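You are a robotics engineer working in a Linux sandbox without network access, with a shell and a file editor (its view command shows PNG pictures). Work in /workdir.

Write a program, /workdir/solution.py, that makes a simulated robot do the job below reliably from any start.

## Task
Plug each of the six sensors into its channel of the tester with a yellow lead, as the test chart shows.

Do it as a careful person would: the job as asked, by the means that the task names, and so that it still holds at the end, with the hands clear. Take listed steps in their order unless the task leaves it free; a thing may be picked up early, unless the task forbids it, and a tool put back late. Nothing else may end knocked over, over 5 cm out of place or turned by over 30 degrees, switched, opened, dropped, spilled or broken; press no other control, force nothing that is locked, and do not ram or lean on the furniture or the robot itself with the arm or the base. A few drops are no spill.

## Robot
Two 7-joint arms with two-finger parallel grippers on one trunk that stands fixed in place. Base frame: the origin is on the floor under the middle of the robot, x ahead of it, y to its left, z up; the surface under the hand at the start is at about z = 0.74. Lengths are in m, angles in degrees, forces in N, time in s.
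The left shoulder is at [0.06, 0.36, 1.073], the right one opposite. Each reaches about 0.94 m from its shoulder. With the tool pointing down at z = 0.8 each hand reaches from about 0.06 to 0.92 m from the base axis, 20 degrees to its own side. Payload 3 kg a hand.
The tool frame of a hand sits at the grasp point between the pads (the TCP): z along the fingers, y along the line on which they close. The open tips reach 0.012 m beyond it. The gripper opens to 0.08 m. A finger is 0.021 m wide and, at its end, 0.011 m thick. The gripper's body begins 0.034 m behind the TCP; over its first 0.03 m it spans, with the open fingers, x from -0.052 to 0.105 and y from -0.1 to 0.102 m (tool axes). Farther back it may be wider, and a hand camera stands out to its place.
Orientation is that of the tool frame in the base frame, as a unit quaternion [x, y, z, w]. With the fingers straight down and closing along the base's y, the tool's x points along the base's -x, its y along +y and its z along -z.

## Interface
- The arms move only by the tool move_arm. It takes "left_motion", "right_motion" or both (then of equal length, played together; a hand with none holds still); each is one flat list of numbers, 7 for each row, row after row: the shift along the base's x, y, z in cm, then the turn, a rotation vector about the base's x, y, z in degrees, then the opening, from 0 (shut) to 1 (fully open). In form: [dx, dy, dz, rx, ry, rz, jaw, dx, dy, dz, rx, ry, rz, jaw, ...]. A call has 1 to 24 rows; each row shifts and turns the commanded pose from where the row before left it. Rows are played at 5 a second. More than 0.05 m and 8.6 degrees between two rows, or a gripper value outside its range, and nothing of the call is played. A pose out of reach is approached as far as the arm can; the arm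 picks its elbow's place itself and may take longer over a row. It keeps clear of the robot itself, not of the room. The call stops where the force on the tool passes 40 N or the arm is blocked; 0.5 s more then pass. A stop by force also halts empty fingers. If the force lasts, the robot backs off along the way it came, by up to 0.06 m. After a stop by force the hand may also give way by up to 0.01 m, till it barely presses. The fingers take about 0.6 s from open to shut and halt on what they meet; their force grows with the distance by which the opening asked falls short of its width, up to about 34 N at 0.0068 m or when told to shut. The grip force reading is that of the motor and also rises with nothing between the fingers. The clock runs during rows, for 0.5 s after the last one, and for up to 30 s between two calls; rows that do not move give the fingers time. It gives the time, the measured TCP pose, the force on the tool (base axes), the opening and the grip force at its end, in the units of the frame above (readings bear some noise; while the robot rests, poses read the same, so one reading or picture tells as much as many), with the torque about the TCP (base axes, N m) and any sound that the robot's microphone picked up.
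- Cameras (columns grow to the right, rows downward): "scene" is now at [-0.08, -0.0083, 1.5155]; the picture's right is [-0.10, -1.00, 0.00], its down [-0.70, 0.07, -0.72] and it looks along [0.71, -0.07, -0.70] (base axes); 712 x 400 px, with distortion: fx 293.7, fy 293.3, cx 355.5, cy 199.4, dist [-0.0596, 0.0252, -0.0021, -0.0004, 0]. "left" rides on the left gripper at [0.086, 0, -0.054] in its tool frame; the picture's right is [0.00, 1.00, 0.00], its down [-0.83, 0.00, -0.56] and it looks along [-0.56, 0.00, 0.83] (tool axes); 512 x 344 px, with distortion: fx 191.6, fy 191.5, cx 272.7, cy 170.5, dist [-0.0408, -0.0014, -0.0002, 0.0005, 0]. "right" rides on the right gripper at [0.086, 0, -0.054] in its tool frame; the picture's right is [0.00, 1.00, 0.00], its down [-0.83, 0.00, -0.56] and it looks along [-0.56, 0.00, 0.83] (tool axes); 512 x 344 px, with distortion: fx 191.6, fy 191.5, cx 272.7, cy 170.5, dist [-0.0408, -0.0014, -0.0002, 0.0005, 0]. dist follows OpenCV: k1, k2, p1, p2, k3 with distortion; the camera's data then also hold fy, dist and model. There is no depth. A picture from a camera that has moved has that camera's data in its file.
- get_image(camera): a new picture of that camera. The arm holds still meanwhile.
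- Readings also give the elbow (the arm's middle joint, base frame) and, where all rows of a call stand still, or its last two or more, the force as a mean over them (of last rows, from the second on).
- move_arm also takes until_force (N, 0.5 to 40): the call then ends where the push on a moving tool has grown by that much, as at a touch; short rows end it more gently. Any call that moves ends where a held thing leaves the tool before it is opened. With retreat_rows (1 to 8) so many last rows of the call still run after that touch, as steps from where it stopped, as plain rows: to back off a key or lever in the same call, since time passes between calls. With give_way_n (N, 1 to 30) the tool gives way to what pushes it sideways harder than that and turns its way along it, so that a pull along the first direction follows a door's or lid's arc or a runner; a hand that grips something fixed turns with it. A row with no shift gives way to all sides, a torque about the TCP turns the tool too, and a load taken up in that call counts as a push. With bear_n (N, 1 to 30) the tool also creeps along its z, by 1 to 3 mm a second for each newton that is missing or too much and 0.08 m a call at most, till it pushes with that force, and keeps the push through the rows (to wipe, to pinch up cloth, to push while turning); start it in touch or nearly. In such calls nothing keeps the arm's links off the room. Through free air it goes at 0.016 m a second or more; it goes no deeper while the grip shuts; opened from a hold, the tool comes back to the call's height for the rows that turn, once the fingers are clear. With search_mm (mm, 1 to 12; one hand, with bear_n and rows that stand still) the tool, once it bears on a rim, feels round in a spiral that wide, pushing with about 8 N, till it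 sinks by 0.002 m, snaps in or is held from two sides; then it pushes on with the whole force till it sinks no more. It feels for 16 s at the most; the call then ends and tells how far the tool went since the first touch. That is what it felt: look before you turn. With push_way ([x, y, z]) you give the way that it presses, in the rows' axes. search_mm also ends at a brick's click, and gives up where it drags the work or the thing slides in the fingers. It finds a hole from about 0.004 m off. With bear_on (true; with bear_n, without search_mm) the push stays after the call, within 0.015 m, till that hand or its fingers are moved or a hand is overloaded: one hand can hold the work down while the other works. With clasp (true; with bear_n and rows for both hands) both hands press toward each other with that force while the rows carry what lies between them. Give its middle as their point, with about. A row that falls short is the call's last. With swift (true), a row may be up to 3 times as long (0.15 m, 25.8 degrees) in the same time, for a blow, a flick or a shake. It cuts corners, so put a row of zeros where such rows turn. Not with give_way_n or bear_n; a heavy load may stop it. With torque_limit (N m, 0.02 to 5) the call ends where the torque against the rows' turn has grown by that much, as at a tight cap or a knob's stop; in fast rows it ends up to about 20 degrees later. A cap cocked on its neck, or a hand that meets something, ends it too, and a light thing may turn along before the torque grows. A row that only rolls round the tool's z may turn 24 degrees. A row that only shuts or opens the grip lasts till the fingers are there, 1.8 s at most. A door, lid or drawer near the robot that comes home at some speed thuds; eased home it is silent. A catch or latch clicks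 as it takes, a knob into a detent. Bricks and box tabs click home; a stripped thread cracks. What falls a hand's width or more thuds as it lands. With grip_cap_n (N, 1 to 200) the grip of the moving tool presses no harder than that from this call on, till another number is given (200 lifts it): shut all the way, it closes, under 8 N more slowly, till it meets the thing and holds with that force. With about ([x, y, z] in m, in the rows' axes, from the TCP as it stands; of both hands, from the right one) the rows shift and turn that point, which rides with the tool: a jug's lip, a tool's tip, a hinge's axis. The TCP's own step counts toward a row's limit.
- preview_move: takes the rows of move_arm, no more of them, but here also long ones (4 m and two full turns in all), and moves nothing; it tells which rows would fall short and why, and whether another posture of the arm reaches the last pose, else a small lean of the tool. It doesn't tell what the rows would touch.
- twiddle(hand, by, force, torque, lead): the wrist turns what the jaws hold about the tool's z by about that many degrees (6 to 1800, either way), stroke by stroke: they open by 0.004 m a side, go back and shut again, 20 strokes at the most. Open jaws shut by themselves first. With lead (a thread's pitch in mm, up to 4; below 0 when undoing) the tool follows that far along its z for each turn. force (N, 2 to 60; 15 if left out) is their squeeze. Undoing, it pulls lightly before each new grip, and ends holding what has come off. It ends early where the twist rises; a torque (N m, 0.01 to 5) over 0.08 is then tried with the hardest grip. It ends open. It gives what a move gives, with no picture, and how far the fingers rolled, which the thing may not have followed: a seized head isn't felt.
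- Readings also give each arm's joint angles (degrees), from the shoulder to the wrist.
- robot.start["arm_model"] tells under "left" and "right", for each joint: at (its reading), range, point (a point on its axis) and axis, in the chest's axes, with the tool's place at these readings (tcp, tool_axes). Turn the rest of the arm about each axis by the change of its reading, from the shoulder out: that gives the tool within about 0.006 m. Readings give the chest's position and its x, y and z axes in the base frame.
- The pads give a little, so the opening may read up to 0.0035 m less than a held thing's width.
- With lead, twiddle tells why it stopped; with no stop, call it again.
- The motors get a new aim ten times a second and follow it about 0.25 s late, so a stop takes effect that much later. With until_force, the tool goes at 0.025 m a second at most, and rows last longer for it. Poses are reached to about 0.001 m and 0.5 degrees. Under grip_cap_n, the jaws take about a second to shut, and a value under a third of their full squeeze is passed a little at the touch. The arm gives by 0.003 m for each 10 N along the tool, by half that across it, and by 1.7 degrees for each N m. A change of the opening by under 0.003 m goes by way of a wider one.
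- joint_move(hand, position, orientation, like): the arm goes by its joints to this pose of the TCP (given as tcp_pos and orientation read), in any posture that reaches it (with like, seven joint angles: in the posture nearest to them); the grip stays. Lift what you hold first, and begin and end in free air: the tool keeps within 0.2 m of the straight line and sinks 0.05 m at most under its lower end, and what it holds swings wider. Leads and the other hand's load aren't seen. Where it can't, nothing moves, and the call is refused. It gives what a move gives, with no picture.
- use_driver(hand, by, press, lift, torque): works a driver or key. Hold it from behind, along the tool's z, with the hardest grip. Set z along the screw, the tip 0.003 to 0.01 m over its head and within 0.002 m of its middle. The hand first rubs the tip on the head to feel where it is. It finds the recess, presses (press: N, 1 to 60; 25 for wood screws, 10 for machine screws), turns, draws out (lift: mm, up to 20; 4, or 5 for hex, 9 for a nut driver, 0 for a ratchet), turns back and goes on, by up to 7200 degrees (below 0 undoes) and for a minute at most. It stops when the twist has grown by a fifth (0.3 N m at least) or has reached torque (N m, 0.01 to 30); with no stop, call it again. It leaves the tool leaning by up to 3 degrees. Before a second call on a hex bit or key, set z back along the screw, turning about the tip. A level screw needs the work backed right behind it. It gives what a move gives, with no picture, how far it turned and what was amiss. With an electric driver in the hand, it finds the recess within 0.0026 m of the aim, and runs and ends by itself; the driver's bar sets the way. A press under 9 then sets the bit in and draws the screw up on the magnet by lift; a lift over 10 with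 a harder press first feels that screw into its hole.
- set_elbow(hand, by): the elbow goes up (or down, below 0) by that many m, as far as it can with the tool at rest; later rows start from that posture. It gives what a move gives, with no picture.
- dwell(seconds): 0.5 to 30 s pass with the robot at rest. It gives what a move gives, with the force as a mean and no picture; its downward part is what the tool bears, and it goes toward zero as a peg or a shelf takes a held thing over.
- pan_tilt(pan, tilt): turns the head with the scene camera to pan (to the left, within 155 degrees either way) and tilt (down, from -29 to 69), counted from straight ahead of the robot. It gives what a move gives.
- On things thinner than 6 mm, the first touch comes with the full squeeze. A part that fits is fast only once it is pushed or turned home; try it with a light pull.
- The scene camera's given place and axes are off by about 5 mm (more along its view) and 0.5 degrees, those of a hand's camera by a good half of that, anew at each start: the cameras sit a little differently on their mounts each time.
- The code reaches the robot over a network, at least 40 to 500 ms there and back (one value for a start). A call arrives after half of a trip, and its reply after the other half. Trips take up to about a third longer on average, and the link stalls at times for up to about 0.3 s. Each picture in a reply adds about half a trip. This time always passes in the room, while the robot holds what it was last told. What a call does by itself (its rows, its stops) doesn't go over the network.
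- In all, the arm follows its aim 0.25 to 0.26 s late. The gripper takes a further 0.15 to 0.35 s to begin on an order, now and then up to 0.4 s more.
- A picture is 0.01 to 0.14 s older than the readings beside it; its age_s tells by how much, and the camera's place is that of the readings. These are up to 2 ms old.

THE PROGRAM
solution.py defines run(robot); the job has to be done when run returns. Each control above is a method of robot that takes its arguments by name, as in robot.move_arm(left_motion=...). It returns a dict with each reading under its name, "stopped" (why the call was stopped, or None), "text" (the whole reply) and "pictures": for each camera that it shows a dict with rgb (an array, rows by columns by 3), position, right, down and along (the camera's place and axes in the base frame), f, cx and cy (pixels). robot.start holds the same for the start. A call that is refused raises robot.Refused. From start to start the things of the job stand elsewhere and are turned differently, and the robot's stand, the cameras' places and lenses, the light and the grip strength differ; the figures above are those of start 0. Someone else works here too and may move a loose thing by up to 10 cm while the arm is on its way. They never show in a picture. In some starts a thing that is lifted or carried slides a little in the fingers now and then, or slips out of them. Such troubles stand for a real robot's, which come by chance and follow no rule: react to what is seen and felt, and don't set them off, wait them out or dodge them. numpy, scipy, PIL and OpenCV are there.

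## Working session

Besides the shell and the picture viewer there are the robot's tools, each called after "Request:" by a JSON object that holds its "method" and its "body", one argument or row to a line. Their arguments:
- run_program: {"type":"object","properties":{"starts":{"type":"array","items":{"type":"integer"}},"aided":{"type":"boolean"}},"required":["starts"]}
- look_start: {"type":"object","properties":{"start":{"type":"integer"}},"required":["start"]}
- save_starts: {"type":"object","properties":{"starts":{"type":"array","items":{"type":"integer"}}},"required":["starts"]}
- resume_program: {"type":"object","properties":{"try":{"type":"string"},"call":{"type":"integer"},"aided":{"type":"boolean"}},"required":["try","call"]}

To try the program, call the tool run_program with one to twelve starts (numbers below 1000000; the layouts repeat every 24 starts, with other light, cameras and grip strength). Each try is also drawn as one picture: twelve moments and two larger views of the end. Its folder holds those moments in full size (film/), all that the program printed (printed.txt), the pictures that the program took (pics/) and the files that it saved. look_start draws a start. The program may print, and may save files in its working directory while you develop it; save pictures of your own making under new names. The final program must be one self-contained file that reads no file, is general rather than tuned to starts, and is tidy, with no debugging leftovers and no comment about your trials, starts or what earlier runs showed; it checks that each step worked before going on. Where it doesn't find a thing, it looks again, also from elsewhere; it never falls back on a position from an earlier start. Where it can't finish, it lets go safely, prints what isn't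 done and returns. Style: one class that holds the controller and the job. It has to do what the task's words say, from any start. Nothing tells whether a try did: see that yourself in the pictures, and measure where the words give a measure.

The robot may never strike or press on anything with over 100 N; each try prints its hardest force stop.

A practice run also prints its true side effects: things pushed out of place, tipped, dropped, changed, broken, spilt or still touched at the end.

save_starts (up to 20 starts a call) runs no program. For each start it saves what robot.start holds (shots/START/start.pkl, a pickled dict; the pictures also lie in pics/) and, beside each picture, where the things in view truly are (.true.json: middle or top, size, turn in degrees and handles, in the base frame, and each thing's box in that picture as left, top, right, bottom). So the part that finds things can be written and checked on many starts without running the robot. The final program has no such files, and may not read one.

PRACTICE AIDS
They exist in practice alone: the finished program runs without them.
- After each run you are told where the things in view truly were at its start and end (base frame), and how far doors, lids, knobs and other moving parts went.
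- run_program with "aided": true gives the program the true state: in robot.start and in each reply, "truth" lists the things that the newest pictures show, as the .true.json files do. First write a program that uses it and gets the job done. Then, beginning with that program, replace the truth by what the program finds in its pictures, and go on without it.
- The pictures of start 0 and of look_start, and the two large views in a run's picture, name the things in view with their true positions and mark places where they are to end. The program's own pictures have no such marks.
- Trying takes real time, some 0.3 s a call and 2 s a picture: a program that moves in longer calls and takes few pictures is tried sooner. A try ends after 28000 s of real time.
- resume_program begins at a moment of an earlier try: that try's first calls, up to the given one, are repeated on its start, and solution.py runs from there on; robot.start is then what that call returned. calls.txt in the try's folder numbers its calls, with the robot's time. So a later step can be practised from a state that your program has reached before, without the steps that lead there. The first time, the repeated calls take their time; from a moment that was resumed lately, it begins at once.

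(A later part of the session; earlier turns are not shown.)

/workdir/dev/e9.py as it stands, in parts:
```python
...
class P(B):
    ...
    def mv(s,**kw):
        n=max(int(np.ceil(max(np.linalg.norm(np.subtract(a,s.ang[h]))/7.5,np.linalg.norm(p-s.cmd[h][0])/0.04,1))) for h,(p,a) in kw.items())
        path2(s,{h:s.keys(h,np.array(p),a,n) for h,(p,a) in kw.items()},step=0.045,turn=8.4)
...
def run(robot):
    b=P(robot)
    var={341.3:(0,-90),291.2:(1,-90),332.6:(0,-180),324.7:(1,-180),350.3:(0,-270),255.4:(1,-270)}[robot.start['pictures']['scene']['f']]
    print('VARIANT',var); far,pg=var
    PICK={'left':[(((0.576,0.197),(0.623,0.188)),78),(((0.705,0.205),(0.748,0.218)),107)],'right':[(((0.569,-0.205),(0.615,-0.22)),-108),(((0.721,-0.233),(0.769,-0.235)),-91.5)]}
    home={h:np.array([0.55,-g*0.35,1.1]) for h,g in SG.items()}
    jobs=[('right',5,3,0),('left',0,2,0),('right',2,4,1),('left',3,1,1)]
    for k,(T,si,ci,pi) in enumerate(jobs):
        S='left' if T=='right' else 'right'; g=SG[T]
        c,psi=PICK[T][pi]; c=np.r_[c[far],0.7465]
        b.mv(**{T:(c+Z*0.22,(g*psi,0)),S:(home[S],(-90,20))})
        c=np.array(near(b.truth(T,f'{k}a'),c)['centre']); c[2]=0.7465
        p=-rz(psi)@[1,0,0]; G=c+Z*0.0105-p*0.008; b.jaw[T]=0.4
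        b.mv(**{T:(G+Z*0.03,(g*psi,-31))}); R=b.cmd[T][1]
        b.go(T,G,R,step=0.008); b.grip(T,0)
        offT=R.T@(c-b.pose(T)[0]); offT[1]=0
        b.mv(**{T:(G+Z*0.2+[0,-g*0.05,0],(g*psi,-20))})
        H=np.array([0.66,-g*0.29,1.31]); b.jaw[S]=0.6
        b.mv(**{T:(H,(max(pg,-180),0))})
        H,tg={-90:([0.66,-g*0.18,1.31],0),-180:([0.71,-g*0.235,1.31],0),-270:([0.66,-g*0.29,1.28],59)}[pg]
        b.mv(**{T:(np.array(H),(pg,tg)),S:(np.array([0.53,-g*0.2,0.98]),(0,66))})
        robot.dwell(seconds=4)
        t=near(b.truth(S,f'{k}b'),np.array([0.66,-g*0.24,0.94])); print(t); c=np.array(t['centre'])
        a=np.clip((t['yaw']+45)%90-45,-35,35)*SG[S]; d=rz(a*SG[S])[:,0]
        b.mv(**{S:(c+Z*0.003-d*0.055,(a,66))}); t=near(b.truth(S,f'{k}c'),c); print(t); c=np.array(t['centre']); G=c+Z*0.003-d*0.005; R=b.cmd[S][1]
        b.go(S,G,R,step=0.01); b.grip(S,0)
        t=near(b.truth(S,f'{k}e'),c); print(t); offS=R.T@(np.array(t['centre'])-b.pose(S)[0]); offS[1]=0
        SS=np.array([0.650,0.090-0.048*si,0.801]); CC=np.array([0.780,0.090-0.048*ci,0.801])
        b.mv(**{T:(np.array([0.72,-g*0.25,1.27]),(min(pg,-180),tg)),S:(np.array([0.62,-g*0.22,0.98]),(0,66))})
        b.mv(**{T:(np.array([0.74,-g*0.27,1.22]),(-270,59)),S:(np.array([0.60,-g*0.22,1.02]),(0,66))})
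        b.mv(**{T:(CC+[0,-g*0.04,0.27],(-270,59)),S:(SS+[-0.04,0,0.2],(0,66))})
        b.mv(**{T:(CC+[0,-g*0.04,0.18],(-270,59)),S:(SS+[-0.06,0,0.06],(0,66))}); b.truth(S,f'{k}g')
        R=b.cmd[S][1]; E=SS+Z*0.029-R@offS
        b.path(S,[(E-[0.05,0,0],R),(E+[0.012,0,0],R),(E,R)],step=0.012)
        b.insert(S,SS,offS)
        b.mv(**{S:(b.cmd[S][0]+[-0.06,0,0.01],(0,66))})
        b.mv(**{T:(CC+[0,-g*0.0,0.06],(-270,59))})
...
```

View /workdir/v/a.png

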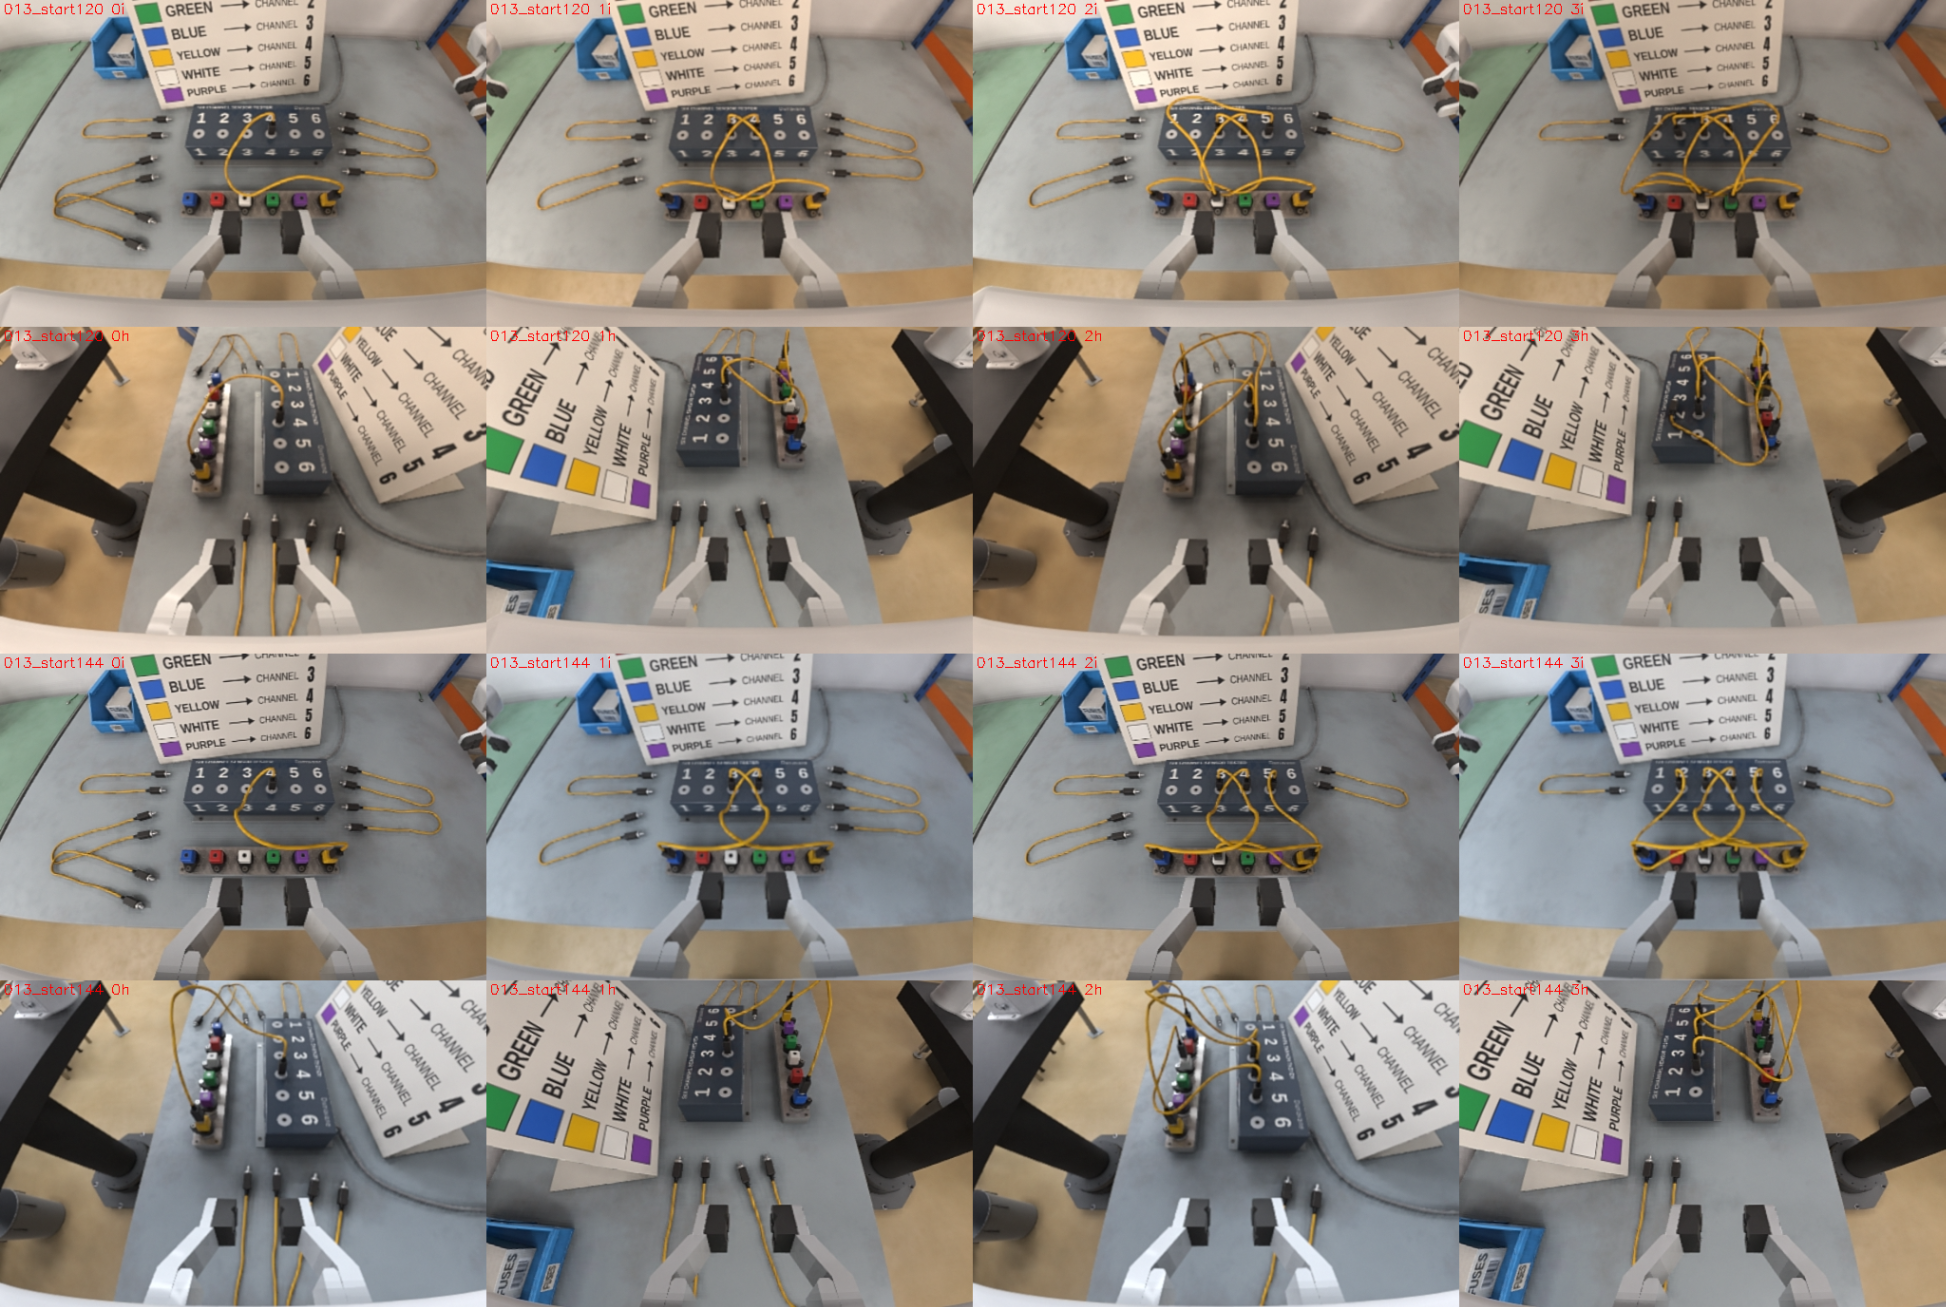

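```bash
cd /workdir; python3 - <<'E'
s=open('dev/e9.py').read()
s=s.replace("((0.705,0.205),(0.748,0.218)),107)]","((0.705,0.205),(0.748,0.218)),107),(((0.813,0.21),)*2,90)]").replace("(0.769,-0.235)),-91.5)]","(0.769,-0.235)),-91.5),(((0.822,-0.245),)*2,-106)]")
s=s.replace("('left',3,1,1)]","('left',3,1,1),('right',4,5,2),('left',1,0,2)]")
s=s.replace("-180:([0.71,-g*0.235,1.31],0)","-180:([0.68,-g*0.235,1.31],0)")
s=s.replace("""b.mv(**{T:(np.array([0.72,-g*0.25,1.27]),(min(pg,-180),tg)),S:(np.array([0.62,-g*0.22,0.98]),(0,66))})""","""b.mv(**{T:(np.array([0.66,-g*0.25,1.27]),(min(pg,-180),tg)),S:(np.array([0.60,-g*0.22,0.96]),(0,66))})
        b.mv(**{T:(np.array([0.66,-g*0.29,1.25]),(-270,59))})""")
s=s.replace("350.3:(0,-270)","350.3:(1,-270)")
open('dev/e9.py','w').write(s)
E
cat dev/base.py dev/e9.py > solution.py; grep -E "test plug|^grip" runs/013_start144/printed.txt | cut -c1-130 | head -14;  grep -E "test plug|^grip" runs/011_start0/printed.txt | cut -c1-130 | head -14
```

```text
grip 0.0126 32.5 [0.5, -0.5, -0.3]
{'name': 'test plug', 'centre': [0.599, -0.252, 0.944], 'size': [0.014, 0.014, 0.05], 'yaw': -35.0, 'tilt': 2, 'foot_top_z': [0.91
{'name': 'test plug', 'centre': [0.599, -0.252, 0.944], 'size': [0.014, 0.014, 0.05], 'yaw': -35.0, 'tilt': 2, 'foot_top_z': [0.91
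grip 0.0129 32.7 [0.4, 0.8, 0.3]
{'name': 'test plug', 'centre': [0.598, -0.252, 0.944], 'size': [0.014, 0.014, 0.05], 'yaw': -35.0, 'tilt': 1, 'foot_top_z': [0.91
grip 0.0225 0.1 [0.2, -0.6, -0.9]
grip 0.0226 0.1 [0.7, -1.4, 1.1]
grip 0.0128 33.0 [0.1, 0.0, 0.7]
{'name': 'test plug', 'centre': [0.597, 0.265, 0.941], 'size': [0.014, 0.014, 0.05], 'yaw': 30.0, 'tilt': 2, 'foot_top_z': [0.916,
{'name': 'test plug', 'centre': [0.597, 0.265, 0.941], 'size': [0.014, 0.014, 0.05], 'yaw': 30.0, 'tilt': 2, 'foot_top_z': [0.916,
grip 0.0127 32.7 [0.7, -0.2, -0.2]
{'name': 'test plug', 'centre': [0.598, 0.265, 0.941], 'size': [0.014, 0.014, 0.05], 'yaw': 30.0, 'tilt': 2, 'foot_top_z': [0.916,
grip 0.0226 0.1 [-0.3, 0.5, -0.4]
grip 0.0224 0.0 [0.2, 0.6, -0.2]
grip 0.0122 33.6 [-0.7, -0.5, 0.9]
{'name': 'test plug', 'centre': [0.657, -0.236, 0.945], 'size': [0.014, 0.014, 0.05], 'yaw': -101.0, 'tilt': 2, 'foot_top_z': [0.9
{'name': 'test plug', 'centre': [0.661, -0.238, 0.945], 'size': [0.014, 0.014, 0.05], 'yaw': -101.0, 'tilt': 2, 'foot_top_z': [0.9
grip 0.0127 33.5 [-0.1, 1.6, 0.3]
{'name': 'test plug', 'centre': [0.662, -0.238, 0.946], 'size': [0.014, 0.014, 0.05], 'yaw': -89.0, 'tilt': 1, 'foot_top_z': [0.92
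grip 0.0227 0.0 [0.2, 0.1, 0.3]
grip 0.0223 0.1 [-0.1, 0.2, 0.1]
grip 0.0126 33.9 [-0.4, -0.3, 0.3]
{'name': 'test plug', 'centre': [0.657, 0.241, 0.943], 'size': [0.014, 0.014, 0.05], 'yaw': 94.0, 'tilt': 2, 'foot_top_z': [0.918,
{'name': 'test plug', 'centre': [0.657, 0.241, 0.943], 'size': [0.014, 0.014, 0.05], 'yaw': 94.0, 'tilt': 2, 'foot_top_z': [0.918,
grip 0.0124 34.4 [-0.7, 0.3, 1.0]
{'name': 'test plug', 'centre': [0.657, 0.24, 0.943], 'size': [0.014, 0.014, 0.05], 'yaw': 89.0, 'tilt': 1, 'foot_top_z': [0.918, 
grip 0.0227 0.1 [0.7, -0.4, -0.3]
grip 0.0225 0.0 [-0.3, 0.7, 2.1]
```

Request:
{"method": "run_program", "body": {
  "starts": [24,48,72,96,120,144],
  "aided": true
}}

```text
start 24: the program ran to its end; ended at 430 s after 222 calls; force stops 0; side effects: none; picture: runs/014_start24/film.png
truly, at the start (base frame, m): test lead middle [0.631, 0.305, 0.745]; test plug middle [0.576, 0.197, 0.747], turned -12.0 degrees; test plug middle [0.623, 0.188, 0.747], turned 3.0 degrees; test lead middle [0.691, 0.323, 0.743]; test plug middle [0.705, 0.205, 0.747], turned 115.0 degrees; test plug middle [0.748, 0.218, 0.747], turned 81.0 degrees; test lead middle [0.838, 0.327, 0.743]; test plug middle [0.813, 0.21, 0.747], turned 96.0 degrees; test plug middle [0.861, 0.209, 0.747], turned 76.0 degrees; test lead middle [0.556, -0.323, 0.743]; test plug middle [0.569, -0.205, 0.747], turned -56.0 degrees; test plug middle [0.615, -0.22, 0.747], turned -95.0 degrees; test lead middle [0.739, -0.351, 0.743]; test plug middle [0.721, -0.233, 0.747], turned -87.0 degrees; test plug middle [0.769, -0.235, 0.747], turned -106.0 degrees; test lead middle [0.818, -0.364, 0.743]
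truly, at the end (base frame, m): test lead middle [0.696, -0.023, 0.86]; test plug middle [0.78, -0.006, 0.817], turned -92.0 degrees; test plug middle [0.65, 0.09, 0.817], turned -90.0 degrees; test lead middle [0.745, -0.066, 0.852]; test plug middle [0.78, 0.042, 0.817], turned -91.0 degrees; test plug middle [0.65, -0.054, 0.817], turned -90.0 degrees; test lead middle [0.724, 0.005, 0.893]; test plug middle [0.78, 0.09, 0.817], turned -91.0 degrees; test plug middle [0.649, 0.042, 0.817], turned -91.0 degrees; test lead middle [0.693, -0.041, 0.836]; test plug middle [0.78, -0.054, 0.817], turned 91.0 degrees; test plug middle [0.65, -0.15, 0.817], turned 90.0 degrees; test lead middle [0.708, -0.064, 0.847]; test plug middle [0.609, -0.101, 0.754], turned -113.0 degrees; test plug middle [0.783, -0.165, 0.811], turned -38.0 degrees; test lead middle [0.818, -0.364, 0.743]
-0.5  2.4  0.5] rot 0.3 J [  28   19   15  116 -109   43  -50] 0.0128
l t 402.2 [0.7795 0.1293 0.9825] err [-0.5 -0.7  1.5] rot 0.3 J [10 42 -6 79 69 71 64] 0.0126
r t 402.2 [0.5893 0.0443 0.8631] err [-0.7  2.3  2.1] rot 0.3 J [  31   33   14  116 -120   51  -35] 0.0128
r t 405.2 at [0.6433 0.0433 0.8353] err [-0.5  1.3  1. ] rot [ 0.1  0.2 -0.1] F [0.4, 0.2, 0.9] M [-0.03, 0.01, 0.0] w 0.0128 J [  28   42   13  106 -124   48  -36]
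r t 405.9 at [0.6433 0.0431 0.8339] err [-0.5  1.1  0.6] rot [ 0.1  0.2 -0.1] F [0.2, -0.1, -0.5] M [0.0, -0.01, 0.02] w 0.0128
  >> ['the right tool went since the first touch: [-0.0001, -0.0003, -0.0067]', 'heard: snap', 'stopped in row 3 (right hand): it sank and bears again, or is held from two sides; the commanded pose is now the measured one']
still {'bear_n': 16, 'search_mm': 5, 'push_way': [0, 0, -1]} t 409.1 [0.643  0.0421 0.822 ] [0.3, -1.1, 0.4] [-0.01, 0.05, -0.04]
still {'bear_n': 18, 'push_way': [0, 0, -1]} t 410.7 [0.6429 0.0421 0.8219] [-3.8, -4.8, 16.4] [-0.1, 0.07, -0.01]
grip 0.0228 0.1 [0.7, -0.4, 0.0]
r t 413.4 [0.5834 0.042  0.8239] err [ 0.5 -0.1 -8. ] rot 0.8 J [  32   38   14  115 -124   55  -30] 0.0228
l t 414.9 [0.7791 0.0889 0.863 ] err [-0.9 -1.1  2. ] rot 0.3 J [12 54 -2 75 72 64 58] 0.0125
l t 416.3 at [0.7792 0.1002 0.8364] err [-0.8 -0.8  0.7] rot [0.  0.1 0.2] F [0.2, -0.6, 0.1] M [0.02, -0.02, -0.05] w 0.0125
  >> ['the left tool went since the first touch: [0.0002, 0.0004, -0.0069]', 'heard: snap', 'stopped in row 3 (left hand): it sank and bears again, or is held from two sides; the commanded pose is now the measured one']
still {'bear_n': 16, 'search_mm': 5, 'push_way': [0, 0, -1]} t 419.7 [0.7801 0.1006 0.8243] [-0.4, -1.0, 1.3] [-0.06, -0.02, -0.03]
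still {'bear_n': 18, 'push_way': [0, 0, -1]} t 421.3 [0.7803 0.1007 0.8241] [-5.1, 1.3, 17.7] [-0.1, 0.17, -0.08]
grip 0.0224 0.0 [0.0, -0.7, 0.0]
l t 424.2 [0.7792 0.161  0.8345] err [-1.   0.3 -9.6] rot 0.9 J [ 6 57 -2 75 70 69 53] 0.0224
r t 424.2 [0.5437 0.042  0.874 ] err [0.3 0.  0.1] rot 0.4 J [  33   28   16  123 -118   54  -33] 0.0228
l t 425.8 [0.7407 0.3003 0.9505] err [0.7 0.3 0.5] rot 0.3 J [-3 39 -7 89 64 80 52] 0.0224
r t 425.8 [ 0.5803 -0.0303  1.    ] err [ 0.3 -0.3  0. ] rot 0.2 J [  24    9   12  128 -108   34  -50] 0.0228
l t 429.6 [0.5508 0.349  1.0991] err [ 0.8 -1.  -0.9] rot 0.3 J [ 14 -11 -12 126  -2  65   3] 0.0224
r t 429.6 [ 0.5505 -0.3491  1.0997] err [ 0.5  0.9 -0.3] rot 0.4 J [ 10  -9  -2 125 -22  69 -73] 0.0228

start 48: the program ran to its end; ended at 455 s after 222 calls; force stops 2, the hardest at 51 N; side effects: none; picture: runs/014_start48/film.png
truly, at the start (base frame, m): test lead middle [0.631, 0.305, 0.745]; test plug middle [0.576, 0.197, 0.747], turned -12.0 degrees; test plug middle [0.623, 0.188, 0.747], turned 3.0 degrees; test lead middle [0.691, 0.323, 0.743]; test plug middle [0.705, 0.205, 0.747], turned 115.0 degrees; test plug middle [0.748, 0.218, 0.747], turned 81.0 degrees; test lead middle [0.838, 0.327, 0.743]; test plug middle [0.813, 0.21, 0.747], turned 96.0 degrees; test plug middle [0.861, 0.209, 0.747], turned 76.0 degrees; test lead middle [0.556, -0.323, 0.743]; test plug middle [0.569, -0.205, 0.747], turned -56.0 degrees; test plug middle [0.615, -0.22, 0.747], turned -95.0 degrees; test lead middle [0.739, -0.351, 0.743]; test plug middle [0.721, -0.233, 0.747], turned -87.0 degrees; test plug middle [0.769, -0.235, 0.747], turned -106.0 degrees; test lead middle [0.818, -0.364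, 0.743]
truly, at the end (base frame, m): test lead middle [0.742, 0.079, 0.824]; test plug middle [0.65, 0.091, 0.818], turned -89.0 degrees; test plug middle [0.779, -0.005, 0.818], turned -98.0 degrees; test lead middle [0.716, -0.015, 0.819]; test plug middle [0.65, -0.054, 0.817], turned -91.0 degrees; test plug middle [0.78, 0.042, 0.817], turned -90.0 degrees; test lead middle [0.724, 0.002, 0.889]; test plug middle [0.78, 0.089, 0.817], turned -90.0 degrees; test plug middle [0.65, 0.042, 0.817], turned -90.0 degrees; test lead middle [0.711, -0.1, 0.805]; test plug middle [0.649, -0.102, 0.817], turned 90.0 degrees; test plug middle [0.78, -0.055, 0.818], turned 96.0 degrees; test lead middle [0.717, -0.046, 0.82]; test plug middle [0.651, -0.006, 0.818], turned 90.0 degrees; test plug middle [0.781, -0.101, 0.818], turned 90.0 degrees; test lead middle [0.818, -0.364, 0.743]
 0.1 -1.3] rot 0.3 J [  27   19   16  116 -110   43  -50] 0.0126
l t 416.9 [0.7775 0.1305 0.9828] err [-2.5  0.5  1.8] rot 0.2 J [ 2 42  6 80 62 67 66] 0.0121
r t 416.9 [0.5952 0.0439 0.8615] err [5.2 1.9 0.5] rot 0.2 J [  28   34   16  115 -121   52  -36] 0.0126
r t 420.1 at [0.6613 0.0433 0.8308] err [ 3.6  1.3 -2.1] rot [-0.3 -0.  -0. ] F [0.2, -0.5, 2.2] M [0.0, -0.01, 0.01] w 0.0126 J [  27   44   14  102 -125   48  -38]
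r t 421.0 at [0.6613 0.0433 0.8307] err [ 3.6  1.3 -1.2] rot [-0.3  0.1 -0.2] F [0.6, -0.6, 3.1] M [-0.02, 0.0, 0.03] w 0.0126
  >> ['the right tool went since the first touch: [-0.0036, -0.0013, -0.0092]', 'heard: snap', 'stopped in row 3 (right hand): it sank and bears again, or is held from two sides; the commanded pose is now the measured one']
still {'bear_n': 16, 'search_mm': 5, 'push_way': [0, 0, -1]} t 427.5 [0.6575 0.0422 0.8214] [2.0, 1.4, 0.7] [0.06, 0.01, 0.01]
still {'bear_n': 18, 'push_way': [0, 0, -1]} t 429.2 [0.6575 0.0422 0.8213] [-3.7, -4.0, 18.1] [-0.05, 0.3, 0.07]
grip 0.0228 0.0 [0.2, 0.9, 0.7]
r t 432.3 [0.5977 0.0412 0.8242] err [ 0.2 -1.  -7.1] rot 0.6 J [  30   39   14  113 -124   52  -33] 0.0228
l t 434.5 [0.7783 0.0922 0.8634] err [-1.7  2.2  2.4] rot 0.2 J [ 4 54  8 76 64 60 59] 0.0121
l t 436.8 at [0.7781 0.1028 0.839 ] err [-1.9  1.4  2.4] rot [ 0.2 -0.   0. ] F [0.4, -0.3, -0.8] M [0.0, 0.01, -0.03] w 0.0121
  >> ['the left tool went since the first touch: [0.0015, -0.0029, -0.0092]', 'heard: snap', 'stopped in row 3 (left hand): it sank and bears again, or is held from two sides; the commanded pose is now the measured one']
still {'bear_n': 16, 'search_mm': 5, 'push_way': [0, 0, -1]} t 443.8 [0.7797 0.1    0.8252] [0.7, -1.0, 0.3] [-0.05, 0.05, 0.04]
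still {'bear_n': 18, 'push_way': [0, 0, -1]} t 445.4 [0.7799 0.1003 0.825 ] [-7.8, 2.0, 19.3] [-0.2, 0.21, -0.04]
grip 0.0224 0.1 [-0.1, 0.2, 0.3]
l t 448.7 [0.7799 0.1598 0.8358] err [ 0.1 -0.5 -9.2] rot 0.9 J [-1 56  8 76 63 63 54] 0.0224
r t 448.7 [0.5576 0.0408 0.8723] err [-0.1 -0.4 -1.9] rot 0.3 J [  31   29   16  121 -119   53  -33] 0.0228
l t 450.5 [0.742  0.3012 0.9485] err [ 2.   1.2 -1.5] rot 0.3 J [-12  39   4  88  58  76  54] 0.0224
r t 450.5 [ 0.5806 -0.0288  0.9998] err [ 0.6  1.2 -0.2] rot 0.3 J [  22    9   13  128 -108   33  -50] 0.0228
l t 454.7 [0.55   0.3487 1.1005] err [ 0.  -1.3  0.5] rot 0.2 J [  0 -11   1 127   0  64   1] 0.0224
r t 454.7 [ 0.5493 -0.3477  1.1   ] err [-0.7  2.3  0. ] rot 0.2 J [ 10 -10  -1 126 -21  68 -73] 0.0228

start 72: the program ran to its end; ended at 407 s after 222 calls; force stops 2, the hardest at 52 N; side effects: none; picture: runs/014_start72/film.png
truly, at the start (base frame, m): test lead middle [0.631, 0.305, 0.745]; test plug middle [0.576, 0.197, 0.747], turned -12.0 degrees; test plug middle [0.623, 0.188, 0.747], turned 3.0 degrees; test lead middle [0.691, 0.323, 0.743]; test plug middle [0.705, 0.205, 0.747], turned 115.0 degrees; test plug middle [0.748, 0.218, 0.747], turned 81.0 degrees; test lead middle [0.838, 0.327, 0.743]; test plug middle [0.813, 0.21, 0.747], turned 96.0 degrees; test plug middle [0.861, 0.209, 0.747], turned 76.0 degrees; test lead middle [0.556, -0.323, 0.743]; test plug middle [0.569, -0.205, 0.747], turned -56.0 degrees; test plug middle [0.615, -0.22, 0.747], turned -95.0 degrees; test lead middle [0.739, -0.351, 0.743]; test plug middle [0.721, -0.233, 0.747], turned -87.0 degrees; test plug middle [0.769, -0.235, 0.747], turned -106.0 degrees; test lead middle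 [0.818, -0.364, 0.743]
truly, at the end (base frame, m): test lead middle [0.698, -0.019, 0.851]; test plug middle [0.78, -0.006, 0.817], turned -91.0 degrees; test plug middle [0.649, 0.09, 0.818], turned 0.0 degrees; test lead middle [0.745, -0.06, 0.884]; test plug middle [0.78, 0.042, 0.817], turned -91.0 degrees; test plug middle [0.649, -0.054, 0.818], turned 0.0 degrees; test lead middle [0.735, 0.003, 0.879]; test plug middle [0.78, 0.091, 0.817], turned -91.0 degrees; test plug middle [0.649, 0.042, 0.818], turned -1.0 degrees; test lead middle [0.684, -0.07, 0.836]; test plug middle [0.78, -0.054, 0.817], turned 91.0 degrees; test plug middle [0.65, -0.102, 0.817], turned 0.0 degrees; test lead middle [0.754, 0.005, 0.845]; test plug middle [0.78, -0.101, 0.818], turned 90.0 degrees; test plug middle [0.651, -0.005, 0.817], turned 1.0 degrees; test lead middle [0.818, -0.364, 0.743]
4  0.4  2.2] rot 0.2 J [  29   18   14  116 -109   42  -50] 0.0124
l t 379.2 [0.7808 0.1314 0.9805] err [ 0.8  1.4 -0.5] rot 0.3 J [ 6 43  1 79 65 69 65] 0.0122
r t 379.2 [0.5867 0.0412 0.8607] err [-3.3 -0.8 -0.3] rot 0.3 J [  30   33   15  116 -122   52  -34] 0.0124
r t 382.1 at [0.642  0.0429 0.8351] err [-0.6  0.9  0.7] rot [ 0.2 -0.   0.1] F [0.6, 0.5, 0.5] M [-0.02, 0.02, -0.04] w 0.0124 J [  29   41   13  106 -124   48  -35]
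r t 382.8 at [0.6408 0.0428 0.834 ] err [-1.8  0.8  0.6] rot [ 0.2 -0.   0.1] F [1.1, 0.4, -0.1] M [0.04, -0.01, 0.02] w 0.0124
  >> ['the right tool went since the first touch: [-0.0002, 0.0001, -0.0064]', 'heard: snap', 'stopped in row 3 (right hand): it sank and bears again, or is held from two sides; the commanded pose is now the measured one']
still {'bear_n': 16, 'search_mm': 5, 'push_way': [0, 0, -1]} t 386.1 [0.6407 0.042  0.8217] [0.5, 0.3, 1.0] [0.02, 0.02, 0.02]
still {'bear_n': 18, 'push_way': [0, 0, -1]} t 387.6 [0.6405 0.042  0.8216] [-4.9, -4.4, 18.7] [-0.09, 0.07, -0.05]
grip 0.0224 0.0 [0.3, -0.8, -0.4]
r t 390.5 [0.5799 0.0422 0.8217] err [-0.6  0.2 -9.8] rot 1.1 J [  33   38   14  115 -123   55  -30] 0.0224
l t 392.0 [0.78   0.0922 0.8614] err [0.  2.2 0.4] rot 0.2 J [ 8 55  4 74 67 62 59] 0.0122
l t 393.4 at [0.7805 0.1021 0.8385] err [ 0.5  1.1 -0.2] rot [ 0.   0.2 -0. ] F [1.4, 0.0, 0.6] M [0.03, 0.0, -0.01] w 0.0122
  >> ['the left tool went since the first touch: [-0.0002, 0.0005, -0.0063]', 'heard: snap', 'stopped in row 3 (left hand): it sank and bears again, or is held from two sides; the commanded pose is now the measured one']
still {'bear_n': 16, 'search_mm': 5, 'push_way': [0, 0, -1]} t 396.9 [0.7802 0.1011 0.8273] [0.3, 0.6, 0.4] [0.05, 0.01, -0.04]
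still {'bear_n': 18, 'push_way': [0, 0, -1]} t 398.4 [0.7803 0.1014 0.8271] [-6.2, 2.1, 17.2] [-0.06, 0.19, -0.08]
grip 0.0225 0.2 [-0.3, -0.3, -1.0]
l t 401.2 [0.781  0.1601 0.8377] err [-0.2 -1.6 -8.7] rot 1.2 J [ 2 56  4 75 66 66 54] 0.0225
r t 401.2 [0.5403 0.0416 0.8721] err [ 0.4 -0.6  0.4] rot 0.0 J [  33   28   16  123 -118   54  -32] 0.0224
l t 403.5 [0.7396 0.2978 0.9504] err [-0.4 -2.2  0.4] rot 0.3 J [-8 38 -1 89 61 78 53] 0.0225
r t 403.5 [ 0.5793 -0.029   1.0002] err [-0.7  1.   0.2] rot 0.2 J [  24    9   12  128 -108   34  -50] 0.0224
l t 407.5 [0.5493 0.3499 1.0985] err [-0.7 -0.1 -1.5] rot 0.5 J [  5 -11  -4 127  -1  64   2] 0.0225
r t 407.5 [ 0.5495 -0.3475  1.1005] err [-0.5  2.5  0.5] rot 0.2 J [ 11 -10  -2 126 -22  68 -73] 0.0224

start 96: the program ran to its end; ended at 472 s after 222 calls; force stops 2, the hardest at 48 N; side effects: none; picture: runs/014_start96/film.png
truly, at the start (base frame, m): test lead middle [0.631, 0.305, 0.745]; test plug middle [0.576, 0.197, 0.747], turned -12.0 degrees; test plug middle [0.623, 0.188, 0.747], turned 3.0 degrees; test lead middle [0.691, 0.323, 0.743]; test plug middle [0.705, 0.205, 0.747], turned 115.0 degrees; test plug middle [0.748, 0.218, 0.747], turned 81.0 degrees; test lead middle [0.838, 0.327, 0.743]; test plug middle [0.813, 0.21, 0.747], turned 96.0 degrees; test plug middle [0.861, 0.209, 0.747], turned 76.0 degrees; test lead middle [0.556, -0.323, 0.743]; test plug middle [0.569, -0.205, 0.747], turned -56.0 degrees; test plug middle [0.615, -0.22, 0.747], turned -95.0 degrees; test lead middle [0.739, -0.351, 0.743]; test plug middle [0.721, -0.233, 0.747], turned -87.0 degrees; test plug middle [0.769, -0.235, 0.747], turned -106.0 degrees; test lead middle [0.818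, -0.364, 0.743]
truly, at the end (base frame, m): test lead middle [0.698, 0.017, 0.914]; test plug middle [0.65, 0.09, 0.817], turned 1.0 degrees; test plug middle [0.78, -0.006, 0.817], turned -89.0 degrees; test lead middle [0.693, 0.027, 0.891]; test plug middle [0.65, -0.054, 0.817], turned 0.0 degrees; test plug middle [0.78, 0.042, 0.817], turned -91.0 degrees; test lead middle [0.723, 0.011, 0.901]; test plug middle [0.78, 0.09, 0.817], turned -91.0 degrees; test plug middle [0.65, 0.042, 0.817], turned 0.0 degrees; test lead middle [0.718, -0.093, 0.91]; test plug middle [0.65, -0.102, 0.817], turned 0.0 degrees; test plug middle [0.78, -0.054, 0.817], turned 92.0 degrees; test lead middle [0.706, -0.082, 0.898]; test plug middle [0.65, -0.006, 0.817], turned 0.0 degrees; test plug middle [0.78, -0.102, 0.817], turned 91.0 degrees; test lead middle [0.818, -0.364, 0.743]
.7  1.7 -1.8] rot 0.5 J [  29   19   14  116 -109   42  -50] 0.0127
l t 438.6 [0.7787 0.1289 0.9805] err [-1.3 -1.1 -0.5] rot 0.4 J [ 2 42  7 80 61 66 66] 0.013
r t 438.6 [0.5902 0.042  0.8596] err [ 0.2  0.  -1.4] rot 0.4 J [  32   33   13  116 -121   50  -34] 0.0127
r t 442.1 at [0.6479 0.0422 0.8335] err [ 1.   0.2 -0. ] rot [-0.   0.2  0.3] F [0.5, 0.1, -1.0] M [0.02, -0.01, 0.02] w 0.0127 J [  29   42   12  105 -124   48  -36]
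r t 443.2 at [0.6482 0.0421 0.8324] err [ 1.3  0.1 -0.1] rot [-0.   0.2  0.3] F [1.1, 0.6, 0.4] M [0.0, -0.09, -0.01] w 0.0128
  >> ['the right tool went since the first touch: [-0.0003, 0.0, -0.006]', 'heard: snap', 'stopped in row 3 (right hand): it sank and bears again, or is held from two sides; the commanded pose is now the measured one']
still {'bear_n': 16, 'search_mm': 5, 'push_way': [0, 0, -1]} t 446.6 [0.6482 0.0421 0.8229] [0.4, -0.8, 1.9] [-0.05, -0.02, -0.02]
still {'bear_n': 18, 'push_way': [0, 0, -1]} t 448.5 [0.6481 0.0422 0.8228] [-5.0, -4.5, 18.6] [-0.09, 0.01, -0.03]
grip 0.023 0.1 [-0.4, 0.3, 0.4]
r t 452.2 [0.5882 0.043  0.8234] err [ 0.2  0.8 -9.4] rot 0.4 J [  32   38   13  114 -124   53  -31] 0.023
l t 454.0 [0.7781 0.09   0.8621] err [-1.9  0.   1.1] rot 0.4 J [ 4 55  9 75 63 59 60] 0.013
l t 455.8 at [0.778  0.0996 0.8365] err [-2.  -0.7 -0.2] rot [ 0.3 -0.2 -0.2] F [0.0, 0.3, 0.4] M [0.01, -0.01, 0.01] w 0.013
  >> ['the left tool went since the first touch: [0.0006, 0.0006, -0.0067]', 'heard: snap', 'stopped in row 3 (left hand): it sank and bears again, or is held from two sides; the commanded pose is now the measured one']
still {'bear_n': 16, 'search_mm': 5, 'push_way': [0, 0, -1]} t 459.5 [0.7799 0.0999 0.8249] [0.2, 0.8, 1.2] [-0.01, 0.01, 0.04]
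still {'bear_n': 18, 'push_way': [0, 0, -1]} t 461.4 [0.7802 0.1001 0.8248] [-6.6, 1.7, 19.0] [-0.09, 0.18, -0.07]
grip 0.0227 0.1 [-0.1, -0.5, 0.0]
l t 464.4 [0.7817 0.1604 0.8342] err [  0.7   0.2 -10.1] rot 1.0 J [-2 57  9 75 62 64 55] 0.0227
r t 464.4 [0.5494 0.044  0.8742] err [1.2 1.  0.8] rot 0.2 J [  33   28   15  122 -118   54  -33] 0.023
l t 466.3 [0.7392 0.2978 0.9506] err [-0.8 -2.2  0.6] rot 0.3 J [-12  38   5  90  58  75  54] 0.0227
r t 466.3 [ 0.5783 -0.0308  0.9999] err [-1.7 -0.8 -0.1] rot 0.2 J [  24    8   12  128 -108   34  -50] 0.023
l t 471.4 [0.5488 0.349  1.1015] err [-1.2 -1.   1.5] rot 0.3 J [ -1 -11   2 127   1  64   1] 0.0227
r t 471.4 [ 0.5493 -0.3498  1.1014] err [-0.7  0.2  1.4] rot 0.3 J [ 11 -10  -3 126 -22  69 -73] 0.023

start 120: the program ran to its end; ended at 481 s after 222 calls; force stops 2, the hardest at 49 N; side effects: none; picture: runs/014_start120/film.png
truly, at the start (base frame, m): test lead middle [0.631, 0.305, 0.745]; test plug middle [0.576, 0.197, 0.747], turned -12.0 degrees; test plug middle [0.623, 0.188, 0.747], turned 3.0 degrees; test lead middle [0.691, 0.323, 0.743]; test plug middle [0.705, 0.205, 0.747], turned 115.0 degrees; test plug middle [0.748, 0.218, 0.747], turned 81.0 degrees; test lead middle [0.838, 0.327, 0.743]; test plug middle [0.813, 0.21, 0.747], turned 96.0 degrees; test plug middle [0.861, 0.209, 0.747], turned 76.0 degrees; test lead middle [0.556, -0.323, 0.743]; test plug middle [0.569, -0.205, 0.747], turned -56.0 degrees; test plug middle [0.615, -0.22, 0.747], turned -95.0 degrees; test lead middle [0.739, -0.351, 0.743]; test plug middle [0.721, -0.233, 0.747], turned -87.0 degrees; test plug middle [0.769, -0.235, 0.747], turned -106.0 degrees; test lead middle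 [0.818, -0.364, 0.743]
truly, at the end (base frame, m): test lead middle [0.692, -0.016, 0.876]; test plug middle [0.65, 0.09, 0.817], turned 0.0 degrees; test plug middle [0.78, -0.006, 0.817], turned -89.0 degrees; test lead middle [0.686, 0.038, 0.851]; test plug middle [0.649, -0.054, 0.818], turned -1.0 degrees; test plug middle [0.78, 0.042, 0.817], turned -90.0 degrees; test lead middle [0.719, 0.005, 0.887]; test plug middle [0.78, 0.09, 0.817], turned -91.0 degrees; test plug middle [0.649, 0.042, 0.817], turned 0.0 degrees; test lead middle [0.696, -0.01, 0.86]; test plug middle [0.649, -0.102, 0.817], turned 0.0 degrees; test plug middle [0.78, -0.054, 0.817], turned 91.0 degrees; test lead middle [0.672, -0.136, 0.827]; test plug middle [0.594, -0.071, 0.752], turned -112.0 degrees; test plug middle [0.779, -0.103, 0.82], turned 99.0 degrees; test lead middle [0.818, -0.364, 0.743]
  6.   2.8] rot 0.1 J [  11   22   34  116 -112   48  -53] 0.0125
l t 440.4 [0.7811 0.1284 0.981 ] err [ 1.1 -1.6 -0. ] rot 0.4 J [-10  45  24  80  50  61  69] 0.0123
r t 440.4 [0.5917 0.0365 0.8608] err [ 1.7 -5.5 -0.2] rot 0.1 J [  14   37   31  117 -126   58  -38] 0.0125
r t 444.0 at [0.6485 0.0362 0.8331] err [ 1.8 -5.8 -1.6] rot [ 0.1 -0.   0.1] F [-1.2, -0.4, -0.1] M [-0.02, -0.05, 0.0] w 0.0125 J [  15   45   27  107 -130   55  -40]
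r t 445.0 at [0.6458 0.0418 0.8329] err [-0.9 -0.2 -0.8] rot [0. 0. 0.] F [0.8, -0.3, 0.3] M [0.0, -0.04, 0.03] w 0.0125
  >> ['the right tool went since the first touch: [0.0, 0.0, -0.0062]', 'heard: snap', 'stopped in row 3 (right hand): it sank and bears again, or is held from two sides; the commanded pose is now the measured one']
still {'bear_n': 16, 'search_mm': 5, 'push_way': [0, 0, -1]} t 448.8 [0.6464 0.0421 0.8223] [1.5, 0.0, 0.2] [0.01, -0.02, -0.01]
still {'bear_n': 18, 'push_way': [0, 0, -1]} t 450.6 [0.6462 0.0422 0.8223] [-4.0, -4.5, 18.3] [-0.14, 0.08, 0.01]
grip 0.0227 0.0 [0.8, -0.2, 0.2]
r t 453.9 [0.5875 0.0424 0.8261] err [ 1.4  0.3 -6.2] rot 0.2 J [  18   41   28  115 -128   60  -36] 0.0227
l t 455.7 [0.7788 0.0857 0.8597] err [-1.2 -4.3 -1.3] rot 0.3 J [-5 58 24 76 51 53 63] 0.0123
l t 457.4 at [0.779  0.1011 0.8362] err [-1.  -1.7 -0.7] rot [-0.1 -0.3  0.2] F [0.1, 0.2, 0.8] M [0.0, 0.01, -0.01] w 0.0123
  >> ['the left tool went since the first touch: [0.0003, 0.0009, -0.0071]', 'heard: snap', 'stopped in row 3 (left hand): it sank and bears again, or is held from two sides; the commanded pose is now the measured one']
still {'bear_n': 16, 'search_mm': 5, 'push_way': [0, 0, -1]} t 468.2 [0.78   0.1025 0.825 ] [-0.9, 0.1, 1.0] [0.02, 0.04, 0.0]
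still {'bear_n': 18, 'push_way': [0, 0, -1]} t 470.1 [0.7801 0.1027 0.8249] [-6.8, 3.0, 18.8] [-0.05, 0.23, -0.09]
grip 0.0225 0.0 [0.1, 0.0, 0.9]
l t 473.4 [0.7805 0.1614 0.836 ] err [-0.7 -1.7 -8.6] rot 2.0 J [-12  60  23  76  50  59  58] 0.0225
r t 473.4 [0.5491 0.0439 0.8761] err [1.6 1.5 0. ] rot 0.1 J [  18   31   31  123 -122   59  -37] 0.0227
l t 475.4 [0.7436 0.299  0.9517] err [ 3.6 -1.   1.7] rot 0.3 J [-24  40  20  89  49  71  58] 0.0225
r t 475.4 [ 0.5793 -0.0291  0.9985] err [-0.7  0.9 -1.5] rot 0.2 J [   8   10   29  128 -110   36  -51] 0.0227
l t 480.4 [0.5496 0.3494 1.0987] err [-0.4 -0.6 -1.3] rot 0.4 J [-16 -12  17 127   4  64  -2] 0.0225
r t 480.4 [ 0.552  -0.3488  1.1007] err [2.  1.2 0.7] rot 0.2 J [ -5 -10  12 126 -19  68 -75] 0.0227

start 144: the program ran to its end; ended at 473 s after 222 calls; force stops 2, the hardest at 51 N; side effects: none; picture: runs/014_start144/film.png
truly, at the start (base frame, m): test lead middle [0.631, 0.305, 0.745]; test plug middle [0.576, 0.197, 0.747], turned -12.0 degrees; test plug middle [0.623, 0.188, 0.747], turned 3.0 degrees; test lead middle [0.691, 0.323, 0.743]; test plug middle [0.705, 0.205, 0.747], turned 115.0 degrees; test plug middle [0.748, 0.218, 0.747], turned 81.0 degrees; test lead middle [0.838, 0.327, 0.743]; test plug middle [0.813, 0.21, 0.747], turned 96.0 degrees; test plug middle [0.861, 0.209, 0.747], turned 76.0 degrees; test lead middle [0.556, -0.323, 0.743]; test plug middle [0.569, -0.205, 0.747], turned -56.0 degrees; test plug middle [0.615, -0.22, 0.747], turned -95.0 degrees; test lead middle [0.739, -0.351, 0.743]; test plug middle [0.721, -0.233, 0.747], turned -87.0 degrees; test plug middle [0.769, -0.235, 0.747], turned -106.0 degrees; test lead middle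 [0.818, -0.364, 0.743]
truly, at the end (base frame, m): test lead middle [0.694, -0.015, 0.871]; test plug middle [0.651, 0.089, 0.818], turned 0.0 degrees; test plug middle [0.78, -0.005, 0.817], turned -90.0 degrees; test lead middle [0.686, 0.037, 0.853]; test plug middle [0.649, -0.054, 0.817], turned 0.0 degrees; test plug middle [0.78, 0.042, 0.817], turned -90.0 degrees; test lead middle [0.718, 0.014, 0.899]; test plug middle [0.78, 0.091, 0.817], turned -91.0 degrees; test plug middle [0.649, 0.042, 0.817], turned 0.0 degrees; test lead middle [0.698, -0.013, 0.875]; test plug middle [0.65, -0.102, 0.817], turned 1.0 degrees; test plug middle [0.78, -0.055, 0.817], turned 90.0 degrees; test lead middle [0.687, -0.095, 0.844]; test plug middle [0.65, -0.005, 0.82], turned -5.0 degrees; test plug middle [0.779, -0.102, 0.819], turned 97.0 degrees; test lead middle [0.818, -0.364, 0.743]
 [ 1.6 -0.5 -2. ] rot 0.3 J [  10   22   35  117 -113   48  -52] 0.0125
l t 440.4 [0.7802 0.1312 0.9834] err [0.2 1.2 2.4] rot 0.2 J [-9 44 22 80 52 62 69] 0.0125
r t 440.4 [0.5904 0.0414 0.8601] err [ 0.4 -0.6 -0.9] rot 0.3 J [  15   37   32  117 -126   59  -39] 0.0125
r t 443.9 at [0.645  0.0413 0.8296] err [ 0.7 -0.7 -1.4] rot [-0.2 -0.1  0.1] F [0.7, 1.3, -0.7] M [-0.02, 0.02, -0.01] w 0.0125 J [  14   46   29  106 -130   56  -41]
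r t 445.0 at [0.6449 0.0413 0.8294] err [ 0.6 -0.7 -0.6] rot [-0.3 -0.  -0. ] F [0.4, 0.5, -0.1] M [-0.01, 0.0, -0.01] w 0.0125
  >> ['the right tool went since the first touch: [0.0, 0.0, -0.0067]', 'heard: snap', 'stopped in row 3 (right hand): it sank and bears again, or is held from two sides; the commanded pose is now the measured one']
still {'bear_n': 16, 'search_mm': 5, 'push_way': [0, 0, -1]} t 448.3 [0.6439 0.0422 0.8188] [1.1, 0.1, 0.8] [0.02, 0.02, 0.01]
still {'bear_n': 18, 'push_way': [0, 0, -1]} t 450.1 [0.6437 0.0422 0.8187] [-4.8, -3.9, 17.3] [-0.1, 0.02, 0.01]
grip 0.0224 0.1 [0.6, 0.3, 0.9]
r t 453.8 [0.5848 0.0428 0.8196] err [ 1.1  0.6 -9.1] rot 0.4 J [  17   42   29  115 -128   62  -36] 0.0224
l t 455.5 [0.7799 0.0907 0.866 ] err [-0.1  0.7  5. ] rot 0.2 J [-4 56 22 76 52 54 63] 0.0125
l t 457.1 at [0.7807 0.1019 0.8379] err [0.7 1.4 3.2] rot [-0.  -0.1 -0. ] F [0.7, 0.1, 0.4] M [0.01, -0.01, 0.0] w 0.0125
  >> ['the left tool went since the first touch: [0.0, 0.0001, -0.0066]', 'heard: snap', 'stopped in row 3 (left hand): it sank and bears again, or is held from two sides; the commanded pose is now the measured one']
still {'bear_n': 16, 'search_mm': 5, 'push_way': [0, 0, -1]} t 461.0 [0.7802 0.101  0.8234] [0.3, 0.8, 2.0] [0.0, 0.0, 0.02]
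still {'bear_n': 18, 'push_way': [0, 0, -1]} t 462.8 [0.7804 0.1012 0.8233] [-7.7, 1.6, 19.3] [-0.09, 0.21, -0.07]
grip 0.0226 0.1 [-0.3, 0.2, 0.2]
l t 466.4 [0.7806 0.161  0.8322] err [  0.3  -0.1 -11.1] rot 1.2 J [-10  59  20  76  52  60  58] 0.0226
r t 466.4 [0.5447 0.0434 0.8672] err [-0.1  0.6 -2.4] rot 0.3 J [  17   32   32  123 -122   61  -36] 0.0224
l t 468.2 [0.7406 0.2999 0.9526] err [ 0.6 -0.1  2.6] rot 0.1 J [-22  39  18  90  50  72  57] 0.0226
r t 468.2 [ 0.5814 -0.0296  0.998 ] err [ 1.4  0.4 -2. ] rot 0.0 J [   5   10   31  128 -110   36  -51] 0.0224
l t 473.1 [0.549  0.3488 1.1026] err [-1.  -1.2  2.6] rot 0.5 J [-14 -12  15 127   3  64  -1] 0.0226
r t 473.1 [ 0.5492 -0.3507  1.0988] err [-0.8 -0.7 -1.2] rot 0.1 J [ -7 -10  14 126 -19  67 -75] 0.0224
```

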